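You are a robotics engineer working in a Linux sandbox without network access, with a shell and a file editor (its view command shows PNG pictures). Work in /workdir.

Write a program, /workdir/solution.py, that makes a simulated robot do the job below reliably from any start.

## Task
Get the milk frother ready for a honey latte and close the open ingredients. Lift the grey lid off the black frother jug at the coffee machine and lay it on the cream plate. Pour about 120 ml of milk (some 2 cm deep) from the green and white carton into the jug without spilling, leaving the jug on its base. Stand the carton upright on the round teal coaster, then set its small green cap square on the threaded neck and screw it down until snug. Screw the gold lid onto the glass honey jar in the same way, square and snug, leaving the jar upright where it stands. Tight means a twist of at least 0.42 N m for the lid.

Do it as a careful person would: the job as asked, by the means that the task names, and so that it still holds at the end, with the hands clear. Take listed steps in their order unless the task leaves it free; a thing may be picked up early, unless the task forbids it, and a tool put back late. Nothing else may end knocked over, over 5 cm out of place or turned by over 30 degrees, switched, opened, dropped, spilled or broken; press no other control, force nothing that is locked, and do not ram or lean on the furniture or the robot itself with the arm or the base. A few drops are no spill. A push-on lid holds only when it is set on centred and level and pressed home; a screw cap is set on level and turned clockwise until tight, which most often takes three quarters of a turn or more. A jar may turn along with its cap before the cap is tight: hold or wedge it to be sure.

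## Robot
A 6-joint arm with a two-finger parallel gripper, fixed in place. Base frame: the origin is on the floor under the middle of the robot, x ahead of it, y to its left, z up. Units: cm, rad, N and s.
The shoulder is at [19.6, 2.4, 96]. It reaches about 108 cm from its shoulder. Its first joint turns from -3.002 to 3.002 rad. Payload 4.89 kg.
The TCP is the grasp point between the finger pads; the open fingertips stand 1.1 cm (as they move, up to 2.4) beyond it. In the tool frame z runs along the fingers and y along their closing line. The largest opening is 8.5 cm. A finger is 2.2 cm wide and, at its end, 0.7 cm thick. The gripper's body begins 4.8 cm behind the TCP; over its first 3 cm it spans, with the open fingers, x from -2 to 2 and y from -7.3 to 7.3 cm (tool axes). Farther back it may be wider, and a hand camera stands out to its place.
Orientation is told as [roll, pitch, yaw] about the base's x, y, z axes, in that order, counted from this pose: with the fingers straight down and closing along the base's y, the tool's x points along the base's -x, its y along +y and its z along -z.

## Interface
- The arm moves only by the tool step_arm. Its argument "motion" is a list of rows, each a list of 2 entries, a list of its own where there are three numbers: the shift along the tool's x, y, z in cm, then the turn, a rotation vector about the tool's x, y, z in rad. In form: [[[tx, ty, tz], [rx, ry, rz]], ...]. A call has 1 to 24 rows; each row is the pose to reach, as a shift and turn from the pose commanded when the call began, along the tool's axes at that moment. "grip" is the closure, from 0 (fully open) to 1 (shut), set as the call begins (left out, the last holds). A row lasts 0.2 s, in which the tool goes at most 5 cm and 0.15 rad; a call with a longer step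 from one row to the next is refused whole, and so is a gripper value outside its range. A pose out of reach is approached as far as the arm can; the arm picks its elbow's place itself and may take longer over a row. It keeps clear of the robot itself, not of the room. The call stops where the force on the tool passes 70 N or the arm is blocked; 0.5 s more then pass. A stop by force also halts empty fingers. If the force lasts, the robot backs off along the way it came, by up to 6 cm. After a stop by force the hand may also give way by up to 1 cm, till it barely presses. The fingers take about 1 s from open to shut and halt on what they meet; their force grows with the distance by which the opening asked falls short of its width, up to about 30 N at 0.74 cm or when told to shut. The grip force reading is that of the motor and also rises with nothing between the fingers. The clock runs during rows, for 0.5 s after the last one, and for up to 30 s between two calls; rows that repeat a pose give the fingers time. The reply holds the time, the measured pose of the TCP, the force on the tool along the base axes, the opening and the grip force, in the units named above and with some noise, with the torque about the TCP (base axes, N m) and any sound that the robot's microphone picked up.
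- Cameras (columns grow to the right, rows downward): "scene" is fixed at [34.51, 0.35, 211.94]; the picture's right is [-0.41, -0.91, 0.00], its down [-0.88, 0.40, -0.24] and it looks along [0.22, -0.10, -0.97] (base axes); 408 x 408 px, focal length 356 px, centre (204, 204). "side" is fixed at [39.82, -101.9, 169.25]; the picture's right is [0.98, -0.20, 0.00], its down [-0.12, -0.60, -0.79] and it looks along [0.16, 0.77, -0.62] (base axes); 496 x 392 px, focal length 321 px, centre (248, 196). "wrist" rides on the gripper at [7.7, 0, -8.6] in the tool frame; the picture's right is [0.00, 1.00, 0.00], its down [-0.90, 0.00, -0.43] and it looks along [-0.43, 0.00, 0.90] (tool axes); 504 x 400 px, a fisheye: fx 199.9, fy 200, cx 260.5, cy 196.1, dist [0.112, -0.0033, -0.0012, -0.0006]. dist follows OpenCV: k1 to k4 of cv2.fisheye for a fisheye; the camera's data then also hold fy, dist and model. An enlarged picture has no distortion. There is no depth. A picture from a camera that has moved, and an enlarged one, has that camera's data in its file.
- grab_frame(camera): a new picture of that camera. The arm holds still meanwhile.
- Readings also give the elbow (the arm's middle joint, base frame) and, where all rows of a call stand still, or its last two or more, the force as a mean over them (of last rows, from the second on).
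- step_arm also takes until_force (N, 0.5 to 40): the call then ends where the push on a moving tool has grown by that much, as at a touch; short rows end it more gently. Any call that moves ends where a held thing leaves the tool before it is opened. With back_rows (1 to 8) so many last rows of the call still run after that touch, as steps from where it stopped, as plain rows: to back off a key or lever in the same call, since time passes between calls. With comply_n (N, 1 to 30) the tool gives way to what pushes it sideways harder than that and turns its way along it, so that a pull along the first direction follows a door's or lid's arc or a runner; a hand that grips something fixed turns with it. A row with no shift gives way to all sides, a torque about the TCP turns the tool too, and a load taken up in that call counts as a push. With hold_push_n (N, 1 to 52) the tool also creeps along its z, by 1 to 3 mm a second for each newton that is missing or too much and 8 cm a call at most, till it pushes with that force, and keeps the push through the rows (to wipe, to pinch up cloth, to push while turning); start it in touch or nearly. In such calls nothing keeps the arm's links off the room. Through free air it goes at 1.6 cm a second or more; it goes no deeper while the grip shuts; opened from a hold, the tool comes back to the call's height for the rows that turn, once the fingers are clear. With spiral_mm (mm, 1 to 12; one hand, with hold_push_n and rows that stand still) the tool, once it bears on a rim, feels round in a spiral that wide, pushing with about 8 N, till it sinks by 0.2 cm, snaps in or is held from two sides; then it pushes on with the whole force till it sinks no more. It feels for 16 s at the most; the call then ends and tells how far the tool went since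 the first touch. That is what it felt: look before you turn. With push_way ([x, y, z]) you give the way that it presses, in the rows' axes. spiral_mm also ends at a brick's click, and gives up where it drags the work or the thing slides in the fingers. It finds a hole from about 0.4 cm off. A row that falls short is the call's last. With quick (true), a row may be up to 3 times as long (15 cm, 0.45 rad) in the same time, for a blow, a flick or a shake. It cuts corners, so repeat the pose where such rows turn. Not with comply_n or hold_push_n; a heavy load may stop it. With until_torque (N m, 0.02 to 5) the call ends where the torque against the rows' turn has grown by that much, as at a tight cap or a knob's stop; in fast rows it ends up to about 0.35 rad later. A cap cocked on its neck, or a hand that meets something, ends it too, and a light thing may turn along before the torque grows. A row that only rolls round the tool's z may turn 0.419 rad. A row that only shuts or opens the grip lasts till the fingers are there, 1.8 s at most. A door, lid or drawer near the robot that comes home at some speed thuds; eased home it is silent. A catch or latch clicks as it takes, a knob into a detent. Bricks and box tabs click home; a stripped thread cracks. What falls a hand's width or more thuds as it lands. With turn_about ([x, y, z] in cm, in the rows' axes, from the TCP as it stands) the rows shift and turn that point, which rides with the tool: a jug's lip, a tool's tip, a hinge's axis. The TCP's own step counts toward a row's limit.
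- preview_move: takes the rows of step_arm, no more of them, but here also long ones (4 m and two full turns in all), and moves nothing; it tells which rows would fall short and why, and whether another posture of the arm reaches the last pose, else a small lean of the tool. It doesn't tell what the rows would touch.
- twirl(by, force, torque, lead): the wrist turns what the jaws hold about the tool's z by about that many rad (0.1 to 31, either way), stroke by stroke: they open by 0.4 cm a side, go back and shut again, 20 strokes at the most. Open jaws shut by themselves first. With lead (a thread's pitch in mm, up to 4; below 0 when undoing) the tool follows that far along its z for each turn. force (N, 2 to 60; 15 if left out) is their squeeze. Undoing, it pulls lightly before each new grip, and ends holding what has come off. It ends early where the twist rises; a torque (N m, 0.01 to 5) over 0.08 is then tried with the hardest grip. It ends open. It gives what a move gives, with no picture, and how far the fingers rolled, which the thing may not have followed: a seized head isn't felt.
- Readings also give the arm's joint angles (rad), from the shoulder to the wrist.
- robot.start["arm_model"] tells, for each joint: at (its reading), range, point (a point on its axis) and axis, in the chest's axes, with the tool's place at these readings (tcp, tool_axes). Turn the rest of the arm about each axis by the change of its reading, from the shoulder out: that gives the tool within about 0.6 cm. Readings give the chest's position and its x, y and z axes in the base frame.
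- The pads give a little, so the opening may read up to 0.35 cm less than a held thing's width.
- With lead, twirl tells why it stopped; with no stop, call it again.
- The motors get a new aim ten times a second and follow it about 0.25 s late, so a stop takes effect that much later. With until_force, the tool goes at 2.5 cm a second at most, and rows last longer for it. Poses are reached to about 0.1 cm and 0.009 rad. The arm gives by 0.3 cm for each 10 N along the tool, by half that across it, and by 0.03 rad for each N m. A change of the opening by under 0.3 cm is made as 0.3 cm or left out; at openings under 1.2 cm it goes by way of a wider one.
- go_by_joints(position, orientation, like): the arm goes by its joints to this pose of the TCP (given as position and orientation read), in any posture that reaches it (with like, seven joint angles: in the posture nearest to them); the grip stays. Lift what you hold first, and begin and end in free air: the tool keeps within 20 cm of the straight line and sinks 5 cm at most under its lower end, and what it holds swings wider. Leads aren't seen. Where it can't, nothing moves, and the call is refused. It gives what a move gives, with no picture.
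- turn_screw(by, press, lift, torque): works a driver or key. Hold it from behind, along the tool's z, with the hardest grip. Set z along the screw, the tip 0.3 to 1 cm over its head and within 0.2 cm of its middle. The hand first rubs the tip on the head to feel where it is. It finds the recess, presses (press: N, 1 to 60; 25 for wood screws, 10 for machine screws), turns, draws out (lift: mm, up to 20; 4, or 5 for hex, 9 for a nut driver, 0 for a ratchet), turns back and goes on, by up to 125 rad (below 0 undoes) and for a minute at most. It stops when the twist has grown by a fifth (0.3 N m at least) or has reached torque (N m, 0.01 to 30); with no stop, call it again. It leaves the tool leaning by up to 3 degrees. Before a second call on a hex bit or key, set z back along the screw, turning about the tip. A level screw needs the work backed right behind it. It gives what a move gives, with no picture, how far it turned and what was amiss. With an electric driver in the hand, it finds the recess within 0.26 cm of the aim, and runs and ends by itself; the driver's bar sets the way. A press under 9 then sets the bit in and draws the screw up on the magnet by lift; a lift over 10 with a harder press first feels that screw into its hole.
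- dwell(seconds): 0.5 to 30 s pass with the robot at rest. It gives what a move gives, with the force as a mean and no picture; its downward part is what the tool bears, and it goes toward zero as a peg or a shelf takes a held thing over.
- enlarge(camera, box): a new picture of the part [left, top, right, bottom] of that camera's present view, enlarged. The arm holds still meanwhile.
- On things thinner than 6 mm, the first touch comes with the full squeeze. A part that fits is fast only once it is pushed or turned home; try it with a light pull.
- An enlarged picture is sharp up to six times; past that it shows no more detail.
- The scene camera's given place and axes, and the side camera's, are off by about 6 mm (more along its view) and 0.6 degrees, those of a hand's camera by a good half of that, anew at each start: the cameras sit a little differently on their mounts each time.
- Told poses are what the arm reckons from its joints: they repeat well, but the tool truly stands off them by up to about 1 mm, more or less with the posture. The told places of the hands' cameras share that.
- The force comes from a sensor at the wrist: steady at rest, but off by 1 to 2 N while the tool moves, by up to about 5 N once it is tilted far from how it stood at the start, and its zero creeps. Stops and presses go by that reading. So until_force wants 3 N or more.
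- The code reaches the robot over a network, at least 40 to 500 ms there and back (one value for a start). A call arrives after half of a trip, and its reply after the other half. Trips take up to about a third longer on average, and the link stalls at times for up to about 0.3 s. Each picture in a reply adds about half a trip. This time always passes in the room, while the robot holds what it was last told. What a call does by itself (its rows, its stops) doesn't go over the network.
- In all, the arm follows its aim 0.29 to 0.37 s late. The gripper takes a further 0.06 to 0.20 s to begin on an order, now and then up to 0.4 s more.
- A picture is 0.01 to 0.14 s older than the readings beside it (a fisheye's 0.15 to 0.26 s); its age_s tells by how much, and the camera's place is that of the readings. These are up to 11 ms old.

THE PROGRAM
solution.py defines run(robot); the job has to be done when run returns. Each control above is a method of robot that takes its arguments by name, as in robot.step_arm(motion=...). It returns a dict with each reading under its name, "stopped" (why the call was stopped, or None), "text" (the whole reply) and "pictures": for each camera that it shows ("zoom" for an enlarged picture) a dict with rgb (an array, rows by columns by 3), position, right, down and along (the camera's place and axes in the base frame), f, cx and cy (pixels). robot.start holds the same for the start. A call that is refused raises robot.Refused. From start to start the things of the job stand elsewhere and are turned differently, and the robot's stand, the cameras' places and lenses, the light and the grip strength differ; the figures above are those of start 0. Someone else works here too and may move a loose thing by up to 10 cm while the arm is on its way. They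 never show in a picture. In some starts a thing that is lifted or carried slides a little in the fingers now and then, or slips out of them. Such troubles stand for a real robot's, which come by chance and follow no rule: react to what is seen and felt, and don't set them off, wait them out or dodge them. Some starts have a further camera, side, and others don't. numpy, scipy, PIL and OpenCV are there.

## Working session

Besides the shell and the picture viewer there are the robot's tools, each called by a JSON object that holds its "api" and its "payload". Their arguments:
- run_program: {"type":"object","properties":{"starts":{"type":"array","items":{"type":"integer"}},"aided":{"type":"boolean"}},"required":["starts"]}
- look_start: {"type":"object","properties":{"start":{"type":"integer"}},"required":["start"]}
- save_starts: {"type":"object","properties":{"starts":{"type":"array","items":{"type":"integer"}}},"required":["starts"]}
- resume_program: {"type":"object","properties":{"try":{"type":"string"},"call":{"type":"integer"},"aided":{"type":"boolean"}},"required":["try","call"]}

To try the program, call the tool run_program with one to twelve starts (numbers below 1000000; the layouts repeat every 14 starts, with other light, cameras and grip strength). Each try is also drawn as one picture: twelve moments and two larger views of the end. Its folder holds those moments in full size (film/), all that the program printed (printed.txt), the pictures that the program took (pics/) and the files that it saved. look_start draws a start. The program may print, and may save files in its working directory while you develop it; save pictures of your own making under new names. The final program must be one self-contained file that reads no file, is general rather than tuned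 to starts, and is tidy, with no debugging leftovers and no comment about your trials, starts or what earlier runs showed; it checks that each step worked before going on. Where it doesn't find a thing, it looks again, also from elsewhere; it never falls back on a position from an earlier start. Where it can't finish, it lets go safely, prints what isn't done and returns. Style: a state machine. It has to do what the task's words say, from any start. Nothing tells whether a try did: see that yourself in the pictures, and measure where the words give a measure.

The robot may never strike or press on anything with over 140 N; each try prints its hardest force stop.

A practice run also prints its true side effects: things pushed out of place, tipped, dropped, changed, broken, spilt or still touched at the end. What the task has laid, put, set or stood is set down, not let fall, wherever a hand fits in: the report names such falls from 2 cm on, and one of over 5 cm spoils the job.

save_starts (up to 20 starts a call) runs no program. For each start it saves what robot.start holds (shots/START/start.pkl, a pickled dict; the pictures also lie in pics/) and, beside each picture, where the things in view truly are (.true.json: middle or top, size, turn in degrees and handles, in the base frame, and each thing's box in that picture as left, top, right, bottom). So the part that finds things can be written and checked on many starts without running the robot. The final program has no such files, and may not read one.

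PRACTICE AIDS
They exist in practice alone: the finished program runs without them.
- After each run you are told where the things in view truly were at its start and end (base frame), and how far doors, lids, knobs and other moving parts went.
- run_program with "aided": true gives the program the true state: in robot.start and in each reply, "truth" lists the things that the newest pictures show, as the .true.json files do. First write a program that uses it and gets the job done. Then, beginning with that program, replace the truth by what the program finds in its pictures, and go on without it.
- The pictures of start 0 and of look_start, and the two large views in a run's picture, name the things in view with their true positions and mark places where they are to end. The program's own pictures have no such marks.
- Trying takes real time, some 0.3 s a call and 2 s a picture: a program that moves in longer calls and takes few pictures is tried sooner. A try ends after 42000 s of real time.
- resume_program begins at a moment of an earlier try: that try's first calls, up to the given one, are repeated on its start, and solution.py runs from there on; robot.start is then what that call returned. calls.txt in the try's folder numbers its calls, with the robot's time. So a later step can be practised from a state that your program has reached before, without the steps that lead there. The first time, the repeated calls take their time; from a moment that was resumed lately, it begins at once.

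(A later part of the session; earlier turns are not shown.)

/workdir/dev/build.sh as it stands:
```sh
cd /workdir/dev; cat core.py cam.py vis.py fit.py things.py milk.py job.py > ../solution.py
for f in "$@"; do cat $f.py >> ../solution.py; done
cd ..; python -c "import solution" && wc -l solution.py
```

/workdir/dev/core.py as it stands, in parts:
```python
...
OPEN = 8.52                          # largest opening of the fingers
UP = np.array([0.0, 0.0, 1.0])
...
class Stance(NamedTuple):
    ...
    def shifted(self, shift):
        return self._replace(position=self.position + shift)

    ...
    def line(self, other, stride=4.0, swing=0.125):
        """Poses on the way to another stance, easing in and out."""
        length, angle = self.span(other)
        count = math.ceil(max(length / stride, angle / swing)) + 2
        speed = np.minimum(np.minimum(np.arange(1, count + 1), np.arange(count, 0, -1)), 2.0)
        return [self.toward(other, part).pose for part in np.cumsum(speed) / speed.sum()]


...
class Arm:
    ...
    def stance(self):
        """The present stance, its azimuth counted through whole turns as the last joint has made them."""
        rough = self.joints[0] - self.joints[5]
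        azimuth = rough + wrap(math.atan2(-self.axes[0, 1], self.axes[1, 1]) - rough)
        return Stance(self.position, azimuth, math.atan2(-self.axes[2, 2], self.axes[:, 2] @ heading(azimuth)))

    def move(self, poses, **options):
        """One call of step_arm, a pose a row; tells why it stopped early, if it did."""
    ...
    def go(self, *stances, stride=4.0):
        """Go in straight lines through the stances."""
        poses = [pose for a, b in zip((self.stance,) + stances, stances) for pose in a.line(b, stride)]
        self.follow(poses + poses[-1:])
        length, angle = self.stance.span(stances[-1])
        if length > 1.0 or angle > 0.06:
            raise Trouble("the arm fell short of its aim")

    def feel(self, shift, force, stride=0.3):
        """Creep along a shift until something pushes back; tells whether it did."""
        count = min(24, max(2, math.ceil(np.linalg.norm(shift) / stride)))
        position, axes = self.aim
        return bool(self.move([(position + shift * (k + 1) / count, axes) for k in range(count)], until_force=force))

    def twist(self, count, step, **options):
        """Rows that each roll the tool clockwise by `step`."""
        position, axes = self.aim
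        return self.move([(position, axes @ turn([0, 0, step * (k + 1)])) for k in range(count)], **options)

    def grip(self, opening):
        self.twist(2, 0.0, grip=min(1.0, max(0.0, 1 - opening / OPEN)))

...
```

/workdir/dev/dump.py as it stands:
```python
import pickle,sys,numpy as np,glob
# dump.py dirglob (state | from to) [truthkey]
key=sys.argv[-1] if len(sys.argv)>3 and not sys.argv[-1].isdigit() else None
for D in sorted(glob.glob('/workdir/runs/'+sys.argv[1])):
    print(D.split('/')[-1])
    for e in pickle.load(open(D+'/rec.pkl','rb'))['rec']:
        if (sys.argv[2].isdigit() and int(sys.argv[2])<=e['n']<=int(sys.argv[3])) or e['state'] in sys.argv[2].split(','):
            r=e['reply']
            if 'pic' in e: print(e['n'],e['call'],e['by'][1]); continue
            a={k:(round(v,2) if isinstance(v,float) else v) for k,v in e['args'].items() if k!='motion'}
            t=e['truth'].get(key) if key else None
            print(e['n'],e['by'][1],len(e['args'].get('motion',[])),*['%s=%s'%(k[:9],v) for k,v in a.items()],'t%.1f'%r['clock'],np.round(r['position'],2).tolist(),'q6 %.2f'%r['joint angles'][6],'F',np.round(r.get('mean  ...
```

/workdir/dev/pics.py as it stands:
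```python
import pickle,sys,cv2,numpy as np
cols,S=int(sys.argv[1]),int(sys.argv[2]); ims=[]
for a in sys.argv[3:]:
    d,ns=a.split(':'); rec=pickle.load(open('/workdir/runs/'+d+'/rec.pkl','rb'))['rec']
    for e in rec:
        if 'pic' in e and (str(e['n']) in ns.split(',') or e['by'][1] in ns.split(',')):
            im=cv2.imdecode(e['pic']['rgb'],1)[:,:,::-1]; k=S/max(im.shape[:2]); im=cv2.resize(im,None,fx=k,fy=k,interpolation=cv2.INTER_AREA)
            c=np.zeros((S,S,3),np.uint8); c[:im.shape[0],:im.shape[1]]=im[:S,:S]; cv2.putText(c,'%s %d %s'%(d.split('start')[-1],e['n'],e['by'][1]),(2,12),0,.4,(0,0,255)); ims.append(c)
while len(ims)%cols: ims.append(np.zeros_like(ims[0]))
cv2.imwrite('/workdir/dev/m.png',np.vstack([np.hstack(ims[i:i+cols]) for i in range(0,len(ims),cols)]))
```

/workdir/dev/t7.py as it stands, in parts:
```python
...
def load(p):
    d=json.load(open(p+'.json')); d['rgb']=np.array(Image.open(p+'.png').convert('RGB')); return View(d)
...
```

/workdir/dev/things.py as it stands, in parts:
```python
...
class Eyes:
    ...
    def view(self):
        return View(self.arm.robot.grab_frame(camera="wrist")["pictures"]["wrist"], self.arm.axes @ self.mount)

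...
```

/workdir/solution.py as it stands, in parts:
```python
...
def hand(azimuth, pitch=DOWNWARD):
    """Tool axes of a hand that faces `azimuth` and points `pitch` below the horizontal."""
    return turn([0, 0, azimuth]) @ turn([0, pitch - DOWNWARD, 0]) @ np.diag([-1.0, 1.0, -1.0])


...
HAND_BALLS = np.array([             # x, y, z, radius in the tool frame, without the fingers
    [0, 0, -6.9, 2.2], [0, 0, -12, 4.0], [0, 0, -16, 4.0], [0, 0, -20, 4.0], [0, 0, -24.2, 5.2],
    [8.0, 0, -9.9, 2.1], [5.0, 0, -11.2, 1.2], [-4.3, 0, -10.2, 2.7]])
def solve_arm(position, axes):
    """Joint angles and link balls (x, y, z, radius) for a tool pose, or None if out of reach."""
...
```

View /workdir/dev/m.png

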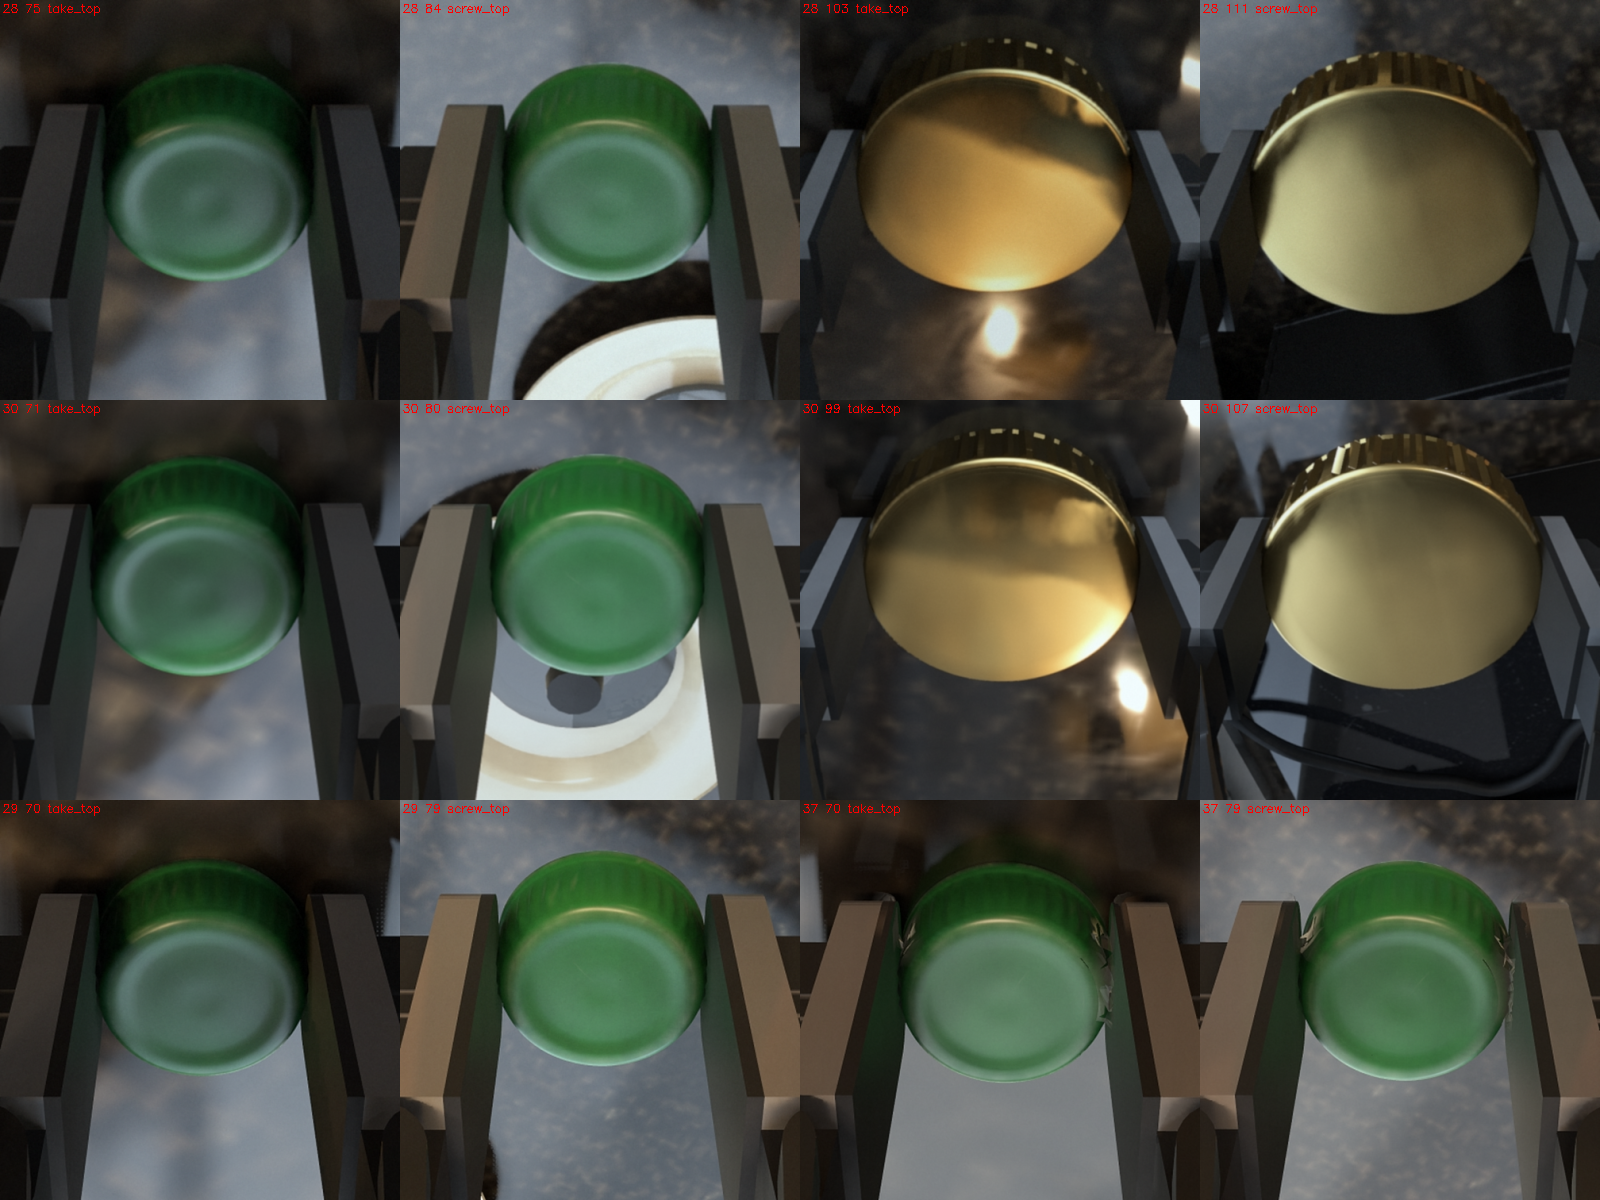

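```bash
cd /workdir; python - <<'EOF'
import pickle,numpy as np
for s,ns in ((34,(52,53,54)),(36,(49,51))):
    rec=pickle.load(open('/workdir/runs/015_start%d/rec.pkl'%s,'rb'))['rec']
    for e in rec:
        if e['n'] in ns and 'pic' not in e:
            t=[l for l in e['reply']['text'].split('\n') if not l.startswith(('chest','wrist_f','torque','grip','clock','joints allow'))]
            print(s,e['n'],len(e['args']['motion']),' | '.join(t)[:700])
    print({k:np.round(v,1).tolist() for k,v in e['snap']['places'].items()})
d=pickle.load(open('/workdir/shots/0/start.pkl','rb'))
print([j['range'] for j in d['arm_model']['joints']] if 'joints' in d['arm_model'] else d['arm_model'])
EOF
python dev/pics.py 4 400 015_start28:47,51,55 015_start29:43 015_start37:47,51,54 015_start32:take_carton 015_start31:take_carton 015_start33:47
```

```text
34 52 18 position: [71.39, 7.5, 117.58] | orientation: [-0.005, -1.103, -0.002] | width: 6.63 | joint angles: [-0.133, 0.08, 0.0, 1.99, 3.171, 1.457, -0.059] | elbow: [9.5, 0.21, 138.39]
34 53 19 position: [25.31, -43.76, 111.12] | orientation: [-0.007, -1.098, -0.883] | width: 6.63 | joint angles: [-1.869, -0.386, 0.0, 2.51, 2.953, 0.74, -0.599] | elbow: [11.41, 15.11, 135.4]
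34 54 4 position: [22.8, -46.5, 110.81] | orientation: [-0.007, -1.097, -0.93] | width: 6.63 | joint angles: [-1.906, -0.311, 0.0, 2.478, 3.004, 0.747, -0.588] | elbow: [10.91, 12.0, 136.5] | out of reach, approached as far as the arm can: row 2 (row 2: the arm would meet the robot's body; short by 3.7 cm and 0.052 rad)
{'carton': [49.6, -9.4, 114.8], 'jar': [72.7, -12.3, 99.9], 'gold lid': [47.9, 0.0, 93.0], 'cap': [49.8, -30.1, 92.5], 'plate': [74.9, -33.9, 93.4], 'coaster': [37.9, -50.6, 92.3], 'jug lid': [74.7, -33.8, 92.8], 'jug': [72.0, 19.2, 116.8]}
36 49 7 position: [48.14, -15.87, 109.46] | orientation: [-0.004, -1.099, -1.918] | width: 6.65 | joint angles: [-0.185, 0.051, 0.0, 1.909, 1.646, 2.644, 1.923] | elbow: [8.19, 0.3, 138.42]
36 51 19 position: [51.27, -12.68, 110.59] | orientation: [0.006, -1.098, -1.663] | width: 6.65 | joint angles: [-0.099, 0.017, 0.0, 2.005, 2.047, 2.669, 1.546] | elbow: [6.79, 0.59, 138.49] | out of reach, approached as far as the arm can: row 3 (row 3: the arm would meet the robot's body; short by 0.4 cm and 0.017 rad)
{'carton': [47.9, -16.4, 114.8], 'jar': [73.7, -5.0, 99.9], 'gold lid': [47.9, 0.3, 93.0], 'cap': [49.9, -29.8, 92.5], 'plate': [85.4, -33.1, 93.4], 'coaster': [45.5, -60.3, 92.3], 'jug lid': [85.5, -33.0, 92.8], 'jug': [72.1, 19.2, 116.8]}
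{'at': [-1.39783, -0.0356, 0.0, 0.96342, 0.92834, 1.57184, -1.39801], 'range': [[-2.96706, 2.96706], [-1.65806, 1.95477], [0.0, 0.0], [0.03491, 2.86234], [-1.15192, 4.76475], [-2.96706, 2.96706], [-3.05433, 3.05433]], 'point': [[6.0, 0.0, 0.0], [19.59, 2.38, 0.0], [19.59, 2.38, 0.0], [6.43, 1.61, 42.47], [11.83, -29.29, 65.98], [24.34, -27.1, 65.98], [26.05, -36.96, 55.98]], 'axis': [[0.0, 0.0, 1.0], [0.9851, 0.1722, 0.0], [0.0, 0.0, 0.0], [0.9851, 0.1722, 0.0], [-0.9851, -0.1722, 0.0], [-0.1722, 0.9851, -0.0005], [-0.0009, -0.0007, -1.0]], 'slides': [False, False, False, False, False, False, False], 'tcp': [26.04, -36.97, 41.78], 'tool_axes': [[-1.0, -0.0003, 0.0009], [-0.0003, 1.0, -0.0007], [-0.0009, -0.0007, -1.0]]}
```

View /workdir/dev/m.png

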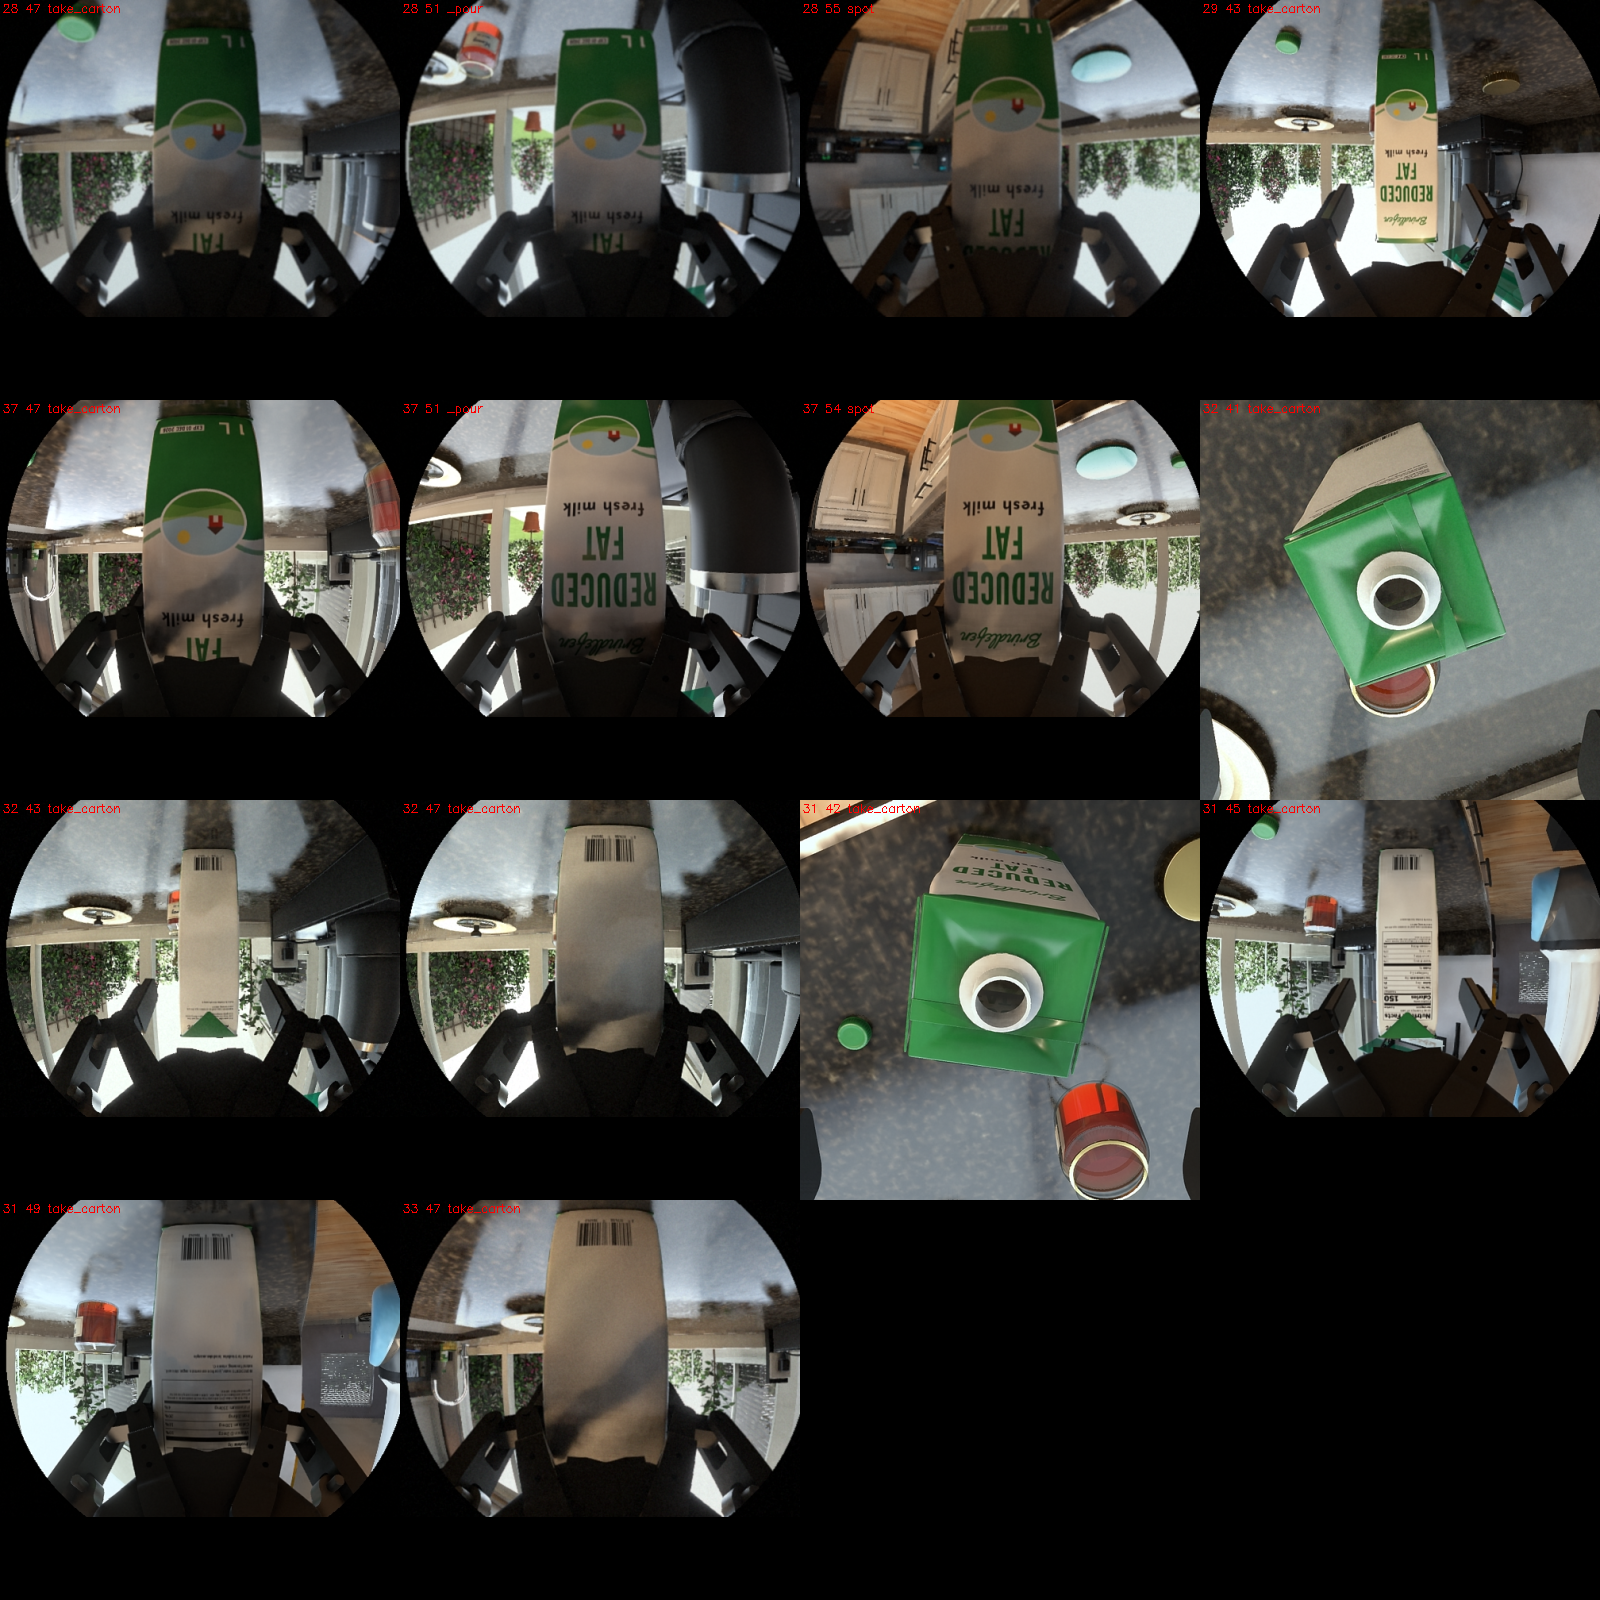

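```bash
cd /workdir; python - <<'EOF'
import pickle,glob,numpy as np
for D in sorted(glob.glob('runs/015_start*')):
    rec=pickle.load(open(D+'/rec.pkl','rb'))['rec']
    for st,key,ves in (('screw_cap','cap','milk carton'),('screw_gold_lid','gold','preserve jar'),('tighten_gold_lid','gold','preserve jar')):
        o=[]
        for e in rec:
            if e['state']==st and 'hold_push_n' in e['args']:
                r=e['reply']; o.append('q%.2f z%.2f F%.0f T%.2f%s y%d/%d w%.1f'%(r['joint angles'][6],r['position'][2],r['wrist_force'][2],r['torque'][2],'!' if r['stopped'] else '',e['truth'][key]['yaw'],e['truth'][ves]['yaw'],r['width']))
        if o and len(o)!=7: print(D[-2:],st[:9],' | '.join(o))
EOF
```

```text
28 screw_cap q-2.85 z117.72 F10 T0.02 y152/35 w2.7 | q-2.85 z117.72 F12 T0.02 y152/35 w2.7 | q-0.46 z117.59 F11 T0.01 y14/34 w2.7 | q1.61 z117.44 F0 T-0.11! y-104/34 w2.7
30 screw_cap q-2.85 z117.65 F10 T-0.01 y148/122 w2.7 | q-2.85 z117.65 F12 T-0.01 y148/122 w2.7 | q-0.45 z117.48 F12 T0.02 y10/121 w2.7 | q1.84 z117.32 F1 T-0.06! y-122/108 w2.7
30 screw_gol q-2.85 z102.31 F9 T0.00 y-30/-148 w6.0 | q-2.85 z102.26 F18 T-0.01 y-30/-148 w6.0 | q-0.46 z102.12 F18 T0.07 y-167/-148 w6.0 | q1.51 z102.00 F1 T-0.03! y80/-150 w6.0
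30 tighten_g q0.51 z103.84 F51 T0.01 y80/-149 w2.6 | q0.59 z103.84 F51 T0.41 y75/-150 w2.6 | q0.69 z103.84 F48 T0.51 y73/-150 w2.6
31 screw_cap q-2.85 z117.76 F11 T-0.01 y150/138 w2.7 | q-2.85 z117.76 F11 T-0.01 y150/138 w2.7 | q-0.45 z117.60 F13 T0.01 y13/137 w2.7 | q1.81 z117.46 F-0 T0.00! y-116/128 w2.7
31 screw_gol q-2.85 z102.76 F12 T0.02 y-59/15 w6.0 | q-2.85 z102.76 F18 T0.06 y-59/15 w6.0 | q-0.46 z102.56 F16 T0.07 y163/15 w6.0 | q1.44 z102.38 F2 T-0.02! y54/17 w6.0
31 tighten_g q0.45 z103.86 F54 T0.00 y54/17 w3.3 | q0.53 z103.96 F51 T0.25 y51/17 w2.7 | q0.63 z104.03 F50 T0.23 y48/16 w2.2 | q0.74 z102.17 F13 T0.02 y47/16 w7.0 | q0.84 z99.91 F27 T0.08 y45/14 w8.8
32 screw_cap q-2.85 z117.78 F10 T0.00 y152/-53 w2.7 | q-2.85 z117.78 F12 T-0.01 y152/-53 w2.7 | q-0.45 z117.61 F11 T0.02 y15/-56 w2.7 | q1.71 z117.47 F1 T-0.03! y-109/-56 w2.7
32 screw_gol q-2.85 z102.73 F10 T0.01 y-55/-86 w6.1 | q-2.85 z102.73 F17 T-0.02 y-55/-86 w6.1 | q-0.46 z102.60 F18 T0.06 y167/-88 w6.1 | q1.49 z102.49 F3 T-0.03! y55/-87 w6.1
32 tighten_g q0.49 z104.03 F50 T-0.02 y55/-87 w2.6 | q0.58 z104.03 F51 T0.46 y51/-87 w2.6 | q0.67 z104.03 F50 T0.45 y48/-87 w2.5 | q0.77 z104.05 F50 T0.50 y47/-87 w2.5 | q0.87 z104.05 F49 T0.50 y47/-87 w2.5
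33 screw_cap q-2.85 z117.80 F11 T0.00 y154/-59 w2.7 | q-2.85 z117.80 F12 T0.01 y154/-59 w2.7 | q-0.45 z117.63 F10 T0.04 y16/-60 w2.7 | q1.78 z117.49 F0 T-0.05! y-113/-70 w2.7
33 screw_gol q-2.85 z102.68 F11 T0.02 y-48/131 w6.1 | q-2.85 z102.68 F18 T0.05 y-48/131 w6.1 | q-0.45 z102.50 F17 T0.05 y174/127 w6.0 | q1.60 z102.26 F1 T-0.03! y56/123 w6.0
33 tighten_g q0.60 z101.65 F7 T0.01 y56/123 w8.1 | q0.68 z100.35 F31 T0.07 y56/123 w8.8 | q0.78 z99.00 F43 T0.31 y55/123 w8.8 | q0.88 z98.99 F51 T0.49 y49/122 w8.8 | q0.98 z98.99 F51 T0.52 y46/122 w8.8
```

```bash
cd /workdir; python dev/dump.py '015_start33' tighten_gold_lid gold | cut -c1-200; python dev/dump.py '015_start31' tighten_gold_lid gold | cut -c1-200; ls runs/015_start33/film; python - <<'EOF'
import pickle
rec=pickle.load(open('/workdir/runs/015_start33/rec.pkl','rb'))['rec']
print(rec[-1]['truth']['gold'],rec[-1]['truth']['preserve jar'])
EOF
```

```text
015_start33
118 follow 11 t218.6 [65.87, 1.95, 106.03] q6 0.60 F [-0.3, -0.2, -0.4] Tz 0.00 w 7.60 g 0   ([65.8, 1.9, 100.9], 56.0, 0)
119 twist 2 grip=0.69 t220.5 [65.87, 1.95, 106.03] q6 0.60 F [-0.2, -0.1, -0.3] Tz 0.00 w 2.60 g 0   ([65.8, 1.9, 100.9], 56.0, 0)
120 feel 15 until_for=6.0 t223.8 [65.85, 1.94, 104.0] q6 0.60 F [-0.3, -0.8, 1.3] Tz 0.02 w 2.60 g 0 stopped in row 13: the force on the tool changed by as much   ([65.8, 1.9, 100.9], 56.0, 0)
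121 twist 10 hold_push=50 t227.1 [65.84, 1.96, 101.65] q6 0.60 F [-3.7, 0.5, 29.5] Tz 0.01 w 8.13 g 2   ([65.8, 1.9, 100.9], 56.0, 0)
122 twist 5 hold_push=50 t228.8 [65.91, 1.8, 100.35] q6 0.68 F [-4.1, -3.6, 31.3] Tz 0.07 w 8.81 g 0   ([65.8, 1.9, 100.9], 56.0, 0)
123 twist 5 hold_push=50 t230.4 [65.94, 1.7, 99.0] q6 0.78 F [-5.9, -5.9, 42.8] Tz 0.31 w 8.81 g 0   ([65.8, 1.9, 100.9], 55.0, 0)
124 twist 5 hold_push=50 t232.2 [65.93, 1.69, 98.99] q6 0.88 F [-6.4, -4.3, 51.3] Tz 0.49 w 8.81 g 0   ([65.8, 1.9, 100.9], 49.0, 0)
125 twist 5 hold_push=50 t233.9 [66.02, 1.66, 98.99] q6 0.98 F [-2.5, -7.4, 51.1] Tz 0.52 w 8.81 g 0   ([65.8, 1.9, 100.9], 46.0, 0)
126 tighten_gold_lid 7 t236.7 [65.98, 1.84, 101.99] q6 0.99 F [-0.5, -0.1, 9.6] Tz -0.03 w 8.04 g 6   ([65.8, 1.9, 100.9], 46.0, 0)
127 follow 4 t238.4 [66.24, 1.75, 103.99] q6 0.98 F [2.0, 0.7, 4.2] Tz -0.02 w 2.64 g 0 stopped in row 4: the held thing left the tool; the commande  ([65.8, 1.9, 100.9], 46.0, 0)
015_start31
118 follow 11 t244.9 [65.23, -8.71, 106.16] q6 0.45 F [-0.1, -0.9, -0.6] Tz 0.00 w 7.57 g 0   ([65.2, -8.6, 100.9], 54.0, 0)
119 twist 2 grip=0.69 t247.0 [65.23, -8.72, 106.16] q6 0.45 F [0.0, -0.6, -0.5] Tz 0.00 w 2.55 g 0   ([65.2, -8.6, 100.9], 54.0, 0)
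120 feel 15 until_for=6.0 t250.5 [65.19, -8.7, 104.06] q6 0.45 F [0.1, 0.0, 0.2] Tz 0.01 w 2.55 g 0 stopped in row 14: the force on the tool changed by as much   ([65.2, -8.6, 100.9], 54.0, 0)
121 twist 10 hold_push=50 t253.9 [65.19, -8.73, 103.86] q6 0.45 F [-5.2, 1.6, 41.4] Tz 0.00 w 3.31 g 12   ([65.2, -8.6, 100.9], 54.0, 0)
122 twist 5 hold_push=50 t256.4 [65.2, -8.79, 103.96] q6 0.53 F [-4.9, 2.0, 51.2] Tz 0.25 w 2.67 g 12   ([65.2, -8.6, 100.9], 51.0, 0)
123 twist 5 hold_push=50 t258.8 [65.19, -8.82, 104.03] q6 0.63 F [-4.4, -1.4, 50.2] Tz 0.23 w 2.20 g 0   ([65.2, -8.6, 100.9], 48.0, 0)
124 twist 5 hold_push=50 t261.9 [65.26, -8.87, 102.17] q6 0.74 F [1.5, -2.0, 12.6] Tz 0.02 w 6.99 g 7   ([65.2, -8.6, 100.9], 47.0, 0)
125 twist 5 hold_push=50 t263.8 [65.26, -8.86, 99.91] q6 0.84 F [-2.8, -2.8, 26.8] Tz 0.08 w 8.79 g 0   ([65.2, -8.6, 100.9], 45.0, 0)
126 tighten_gold_lid 7 t266.0 [65.21, -8.76, 102.81] q6 0.84 F [-2.7, -1.1, 7.1] Tz 0.00 w 6.99 g 1 stopped in row 5: the held thing left the tool; the commande  ([65.2, -8.6, 100.9], 45.0, 0)
127 follow 4 t267.3 [65.26, -8.86, 104.49] q6 0.84 F [0.3, -1.0, 0.0] Tz 0.00 w 2.67 g 0 stopped in row 4: the held thing left the tool; the commande  ([65.2, -8.6, 100.9], 45.0, 0)
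00_0s.png
01_18s.png
02_35s.png
03_53s.png
04_72s.png
05_85s.png
06_108s.png
07_126s.png
08_152s.png
09_182s.png
10_207s.png
11_238s.png
{'name': 'lid', 'centre': [65.8, 1.9, 100.9], 'size': [6.1, 6.1, 1.5], 'yaw': 46.0, 'tilt': 0, 'foot_top_z': [100.2, 101.7]} {'name': 'preserve jar', 'centre': [65.8, 1.9, 96.4], 'size': [7.2, 7.2, 9.8], 'yaw': 121.0, 'tilt': 0, 'foot_top_z': [91.5, 101.3]}
```

```bash
cd /workdir
cat > dev/x2.py <<'EOF'
def experiment(job,arm,robot):
    def show(tag):
        r=arm.reply; t=robot.truth
        print(tag,'z%.2f'%arm.position[2],'q%.2f'%arm.joints[5],np.round(r['wrist_force'],0).tolist(),'T%.2f'%r['torque'][2],'w%.2f'%r['width'],(r['stopped'] or '')[18:40],t.get('gold',{}).get('yaw'),t.get('preserve jar',{}).get('yaw'),t.get('preserve jar',{}).get('centre'))
    arm.go(arm.stance._replace(azimuth=arm.stance.azimuth+1.0)); arm.grip(OPEN); job.eyes.view(); show('open')
    arm.go(arm.stance.shifted((100.5-arm.position[2])*UP),stride=1.5); show('low')
    arm.feel(-5*UP,6,0.22); show('felt'); job.eyes.view()
    arm.twist(10,0.0,hold_push_n=45); show('push'); job.eyes.view()
    for k in range(5):
        arm.twist(5,0.02,hold_push_n=45); show('tw')
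    arm.move(arm.stance.line(arm.stance.shifted(9*UP),1.5)); show('up'); job.eyes.view()
EOF
python dev/resume.py 015_start33 117 dev/x2.py; sed -n 115,119p runs/015_start33/calls.txt
```

```text
115 212.3 s step_arm
116 213.8 s step_arm
117 215.8 s step_arm
118 218.6 s step_arm
119 220.5 s step_arm
```

{"api": "resume_program", "payload": {"try": "015_start33", "call": 117, "aided": true}}

```text
start 33: the program ran to its end; ended at 241 s after 15 calls; force stops 0; side effects: none; picture: runs/016_start33/film.png
truly, at the start (base frame, cm): frother lid middle [77.0, 24.2, 118.0], turned 0.0 degrees; side plate middle [82.7, -41.9, 92.6], turned -126.0 degrees; milk carton middle [65.5, -21.8, 103.1], turned -19.0 degrees; frother jug middle [77.0, 24.2, 110.5], turned 0.0 degrees; coaster middle [43.3, -61.4, 91.9], turned -6.0 degrees; preserve jar middle [65.6, 1.9, 96.4], turned 131.0 degrees
truly, at the end (base frame, cm): frother lid middle [82.4, -41.9, 93.8], turned -24.0 degrees; side plate middle [82.7, -41.9, 92.6], turned -126.0 degrees; milk carton middle [43.5, -61.4, 103.9], turned -69.0 degrees; frother jug middle [77.0, 24.2, 110.5], turned 0.0 degrees; coaster middle [43.3, -61.4, 91.9], turned -6.0 degrees; preserve jar middle [66.0, 1.9, 96.4], turned 106.0 degrees; lid middle [66.0, 1.9, 100.9], turned 29.0 degrees; coffee pod middle [72.3, 22.9, 94.2], turned -99.0 degrees; milk frother base middle [77.0, 24.2, 102.0], turned -90.0 degrees; pod drawer middle [82.7, 31.6, 93.3], slid to 0.01 (shut 0.0, open 24.0); coffee corner top drawer middle [60.8, 25.1, 75.5], slid to 0.0 (shut 0.0, open 42.0); pod drawer stand middle [86.5, 31.6, 95.4], turned -90.0 degrees; milk frother base cord middle [95.3, 25.8, 99.8];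 wash program dial middle [38.7, -17.0, 82.7], turned to -90.0 degrees (shut -90.0, open 45.0); pod coffee machine middle [87.4, 37.9, 112.8], turned -90.0 degrees; pod coffee machine cord middle [78.9, 44.5, 99.8]
truly, parts that move: coffee machine lid turns from 0 (shut) to 80 (open) degrees: -0 at the start, -0 to -0 on the way, -0 at the end; cup size dial turns from -50 (shut) to 50 (open) degrees: -0 at the start, -0 to -0 on the way, -0 at the end; pod drawer slides from 0 (shut) to 240 (open) mm: 0.1 at the start, 0.1 to 0.1 on the way, 0.1 at the end; wash program dial turns from -90 (shut) to 45 (open) degrees: -90 at the start, -90 to -90 on the way, -90 at the end; coffee corner top drawer slides from 0 (shut) to 420 (open) mm: 0 at the start, 0 to 0 on the way, 0 at the end; frother button slides from 0 (shut) to 2 (open) mm: -0 at the start, -0 to -0 on the way, -0 at the end
open z105.45 q0.59 [-0.0, -0.0, -0.0] T-0.01 w8.48  56.0 123.0 [65.8, 1.9, 96.4]
low z100.50 q0.59 [-0.0, -0.0, 1.0] T0.01 w8.48  56.0 123.0 [65.8, 1.9, 96.4]
felt z96.95 q0.59 [-0.0, -1.0, 0.0] T0.01 w8.52  the force on the tool 56.0 123.0 [65.8, 1.9, 96.4]
push z96.72 q0.59 [-9.0, -2.0, 46.0] T-0.03 w8.69  56.0 123.0 [65.8, 1.9, 96.4]
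tw z96.72 q0.68 [-8.0, -2.0, 43.0] T0.36 w8.69  51.0 122.0 [65.8, 1.9, 96.4]
tw z96.71 q0.77 [-4.0, -1.0, 44.0] T0.45 w8.69  46.0 121.0 [65.9, 1.9, 96.4]
tw z96.73 q0.87 [-3.0, -3.0, 45.0] T0.46 w8.69  41.0 117.0 [65.9, 1.9, 96.4]
tw z96.73 q0.98 [-1.0, -0.0, 45.0] T0.49 w8.69  35.0 111.0 [66.0, 1.9, 96.4]
tw z96.73 q1.07 [-2.0, -3.0, 45.0] T0.52 w8.69  30.0 106.0 [66.0, 1.9, 96.4]
up z103.60 q1.09 [-0.0, -1.0, 0.0] T0.00 w8.48  29.0 106.0 [66.0, 1.9, 96.4]
milk 120 carton 808 t 241
```

```bash
cd /workdir
cat > dev/x2.py <<'EOF'
def experiment(job,arm,robot):
    def show(tag):
        r=arm.reply; t=robot.truth
        print(tag,'z%.2f'%arm.position[2],'q%.2f'%arm.joints[5],np.round(r['wrist_force'],0).tolist(),'T%.2f'%r['torque'][2],'w%.2f'%r['width'],(r['stopped'] or '')[18:40],r.get('sound',''),t.get('cap',{}).get('yaw'),t.get('milk carton',{}).get('yaw'))
    job.eyes.view()
    arm.go(arm.stance._replace(azimuth=arm.stance.azimuth+1.0)); arm.go(arm.stance.shifted(-3.2*UP),stride=1.0); arm.grip(0); show('grip')
    arm.twist(8,0.0,hold_push_n=28); show('push')
    for k in range(12):
        arm.twist(3,0.03,hold_push_n=28); show('tw')
    arm.grip(4.5); arm.move(arm.stance.line(arm.stance.shifted(5*UP),1.5)); show('up')
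EOF
python dev/resume.py 015_start32 93 dev/x2.py; sed -n 91,95p runs/015_start32/calls.txt
```

```text
91 161.3 s step_arm
92 163.2 s step_arm
93 163.3 s enlarge
94 165.0 s step_arm
95 169.5 s step_arm
```

{"api": "resume_program", "payload": {"try": "015_start32", "call": 93, "aided": true}}

```text
start 32: the program ran to its end; ended at 191 s after 19 calls; force stops 0; side effects: none; picture: runs/017_start32/film.png
truly, at the start (base frame, cm): frother lid middle [72.0, 14.2, 118.0], turned 0.0 degrees; side plate middle [89.5, -40.9, 92.6], turned -176.0 degrees; milk carton middle [73.5, -9.4, 103.1], turned -4.0 degrees; frother jug middle [72.0, 14.2, 110.5], turned 0.0 degrees; coaster middle [46.3, -53.3, 91.9], turned 105.0 degrees; preserve jar middle [84.7, -15.1, 96.4], turned -86.0 degrees
truly, at the end (base frame, cm): frother lid middle [89.5, -40.8, 93.8], turned -55.0 degrees; side plate middle [89.5, -40.9, 92.6], turned -176.0 degrees; milk carton middle [46.2, -53.7, 103.9], turned -101.0 degrees; frother jug middle [72.0, 14.2, 110.5], turned 0.0 degrees; coaster middle [46.3, -53.3, 91.9], turned 103.0 degrees; preserve jar middle [84.7, -15.1, 96.4], turned -86.0 degrees; lid middle [46.2, -53.7, 115.4], turned -165.0 degrees
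truly, parts that move: coffee machine lid turns from 0 (shut) to 80 (open) degrees: -0 at the start, -0 to -0 on the way, -0 at the end; brew button slides from 0 (shut) to 2 (open) mm: -0 at the start, -0 to -0 on the way, -0 at the end; cup size dial turns from -50 (shut) to 50 (open) degrees: -0 at the start, -0 to -0 on the way, -0 at the end; pod drawer slides from 0 (shut) to 240 (open) mm: 0.1 at the start, 0.1 to 0.1 on the way, 0.1 at the end; coffee corner top drawer slides from 0 (shut) to 420 (open) mm: 0 at the start, 0 to 0 on the way, 0 at the end; wash program dial turns from -90 (shut) to 45 (open) degrees: -90 at the start, -90 to -90 on the way, -90 at the end
grip z117.42 q0.72 [-0.0, 0.0, 0.0] T-0.01 w2.69   -109.0 -56.0
push z117.42 q0.72 [1.0, -0.0, 27.0] T-0.22 w2.69   -109.0 -56.0
tw z117.42 q0.79 [-2.0, 2.0, 27.0] T0.16 w2.69   -113.0 -56.0
tw z117.41 q0.89 [1.0, 0.0, 28.0] T0.21 w2.69   -117.0 -57.0
tw z117.41 q0.97 [1.0, -1.0, 26.0] T0.35 w2.69   -122.0 -57.0
tw z117.41 q1.06 [2.0, -1.0, 29.0] T0.33 w2.69   -127.0 -62.0
tw z117.40 q1.15 [-1.0, -1.0, 27.0] T0.32 w2.69   -132.0 -67.0
tw z117.40 q1.24 [0.0, 1.0, 28.0] T0.28 w2.69   -137.0 -72.0
tw z117.38 q1.33 [-0.0, 1.0, 27.0] T0.33 w2.69   -141.0 -76.0
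tw z117.38 q1.42 [-2.0, -0.0, 29.0] T0.36 w2.69   -146.0 -81.0
tw z117.37 q1.51 [0.0, -0.0, 28.0] T0.41 w2.69   -151.0 -86.0
tw z117.37 q1.60 [-0.0, 3.0, 30.0] T0.42 w2.69   -156.0 -90.0
tw z117.36 q1.70 [-2.0, 2.0, 29.0] T0.33 w2.69   -161.0 -96.0
tw z117.36 q1.78 [-1.0, -1.0, 28.0] T0.38 w2.69   -165.0 -100.0
up z120.86 q1.79 [0.0, 0.0, 0.0] T0.00 w4.49   -165.0 -101.0
milk 120 carton 742 t 191
```

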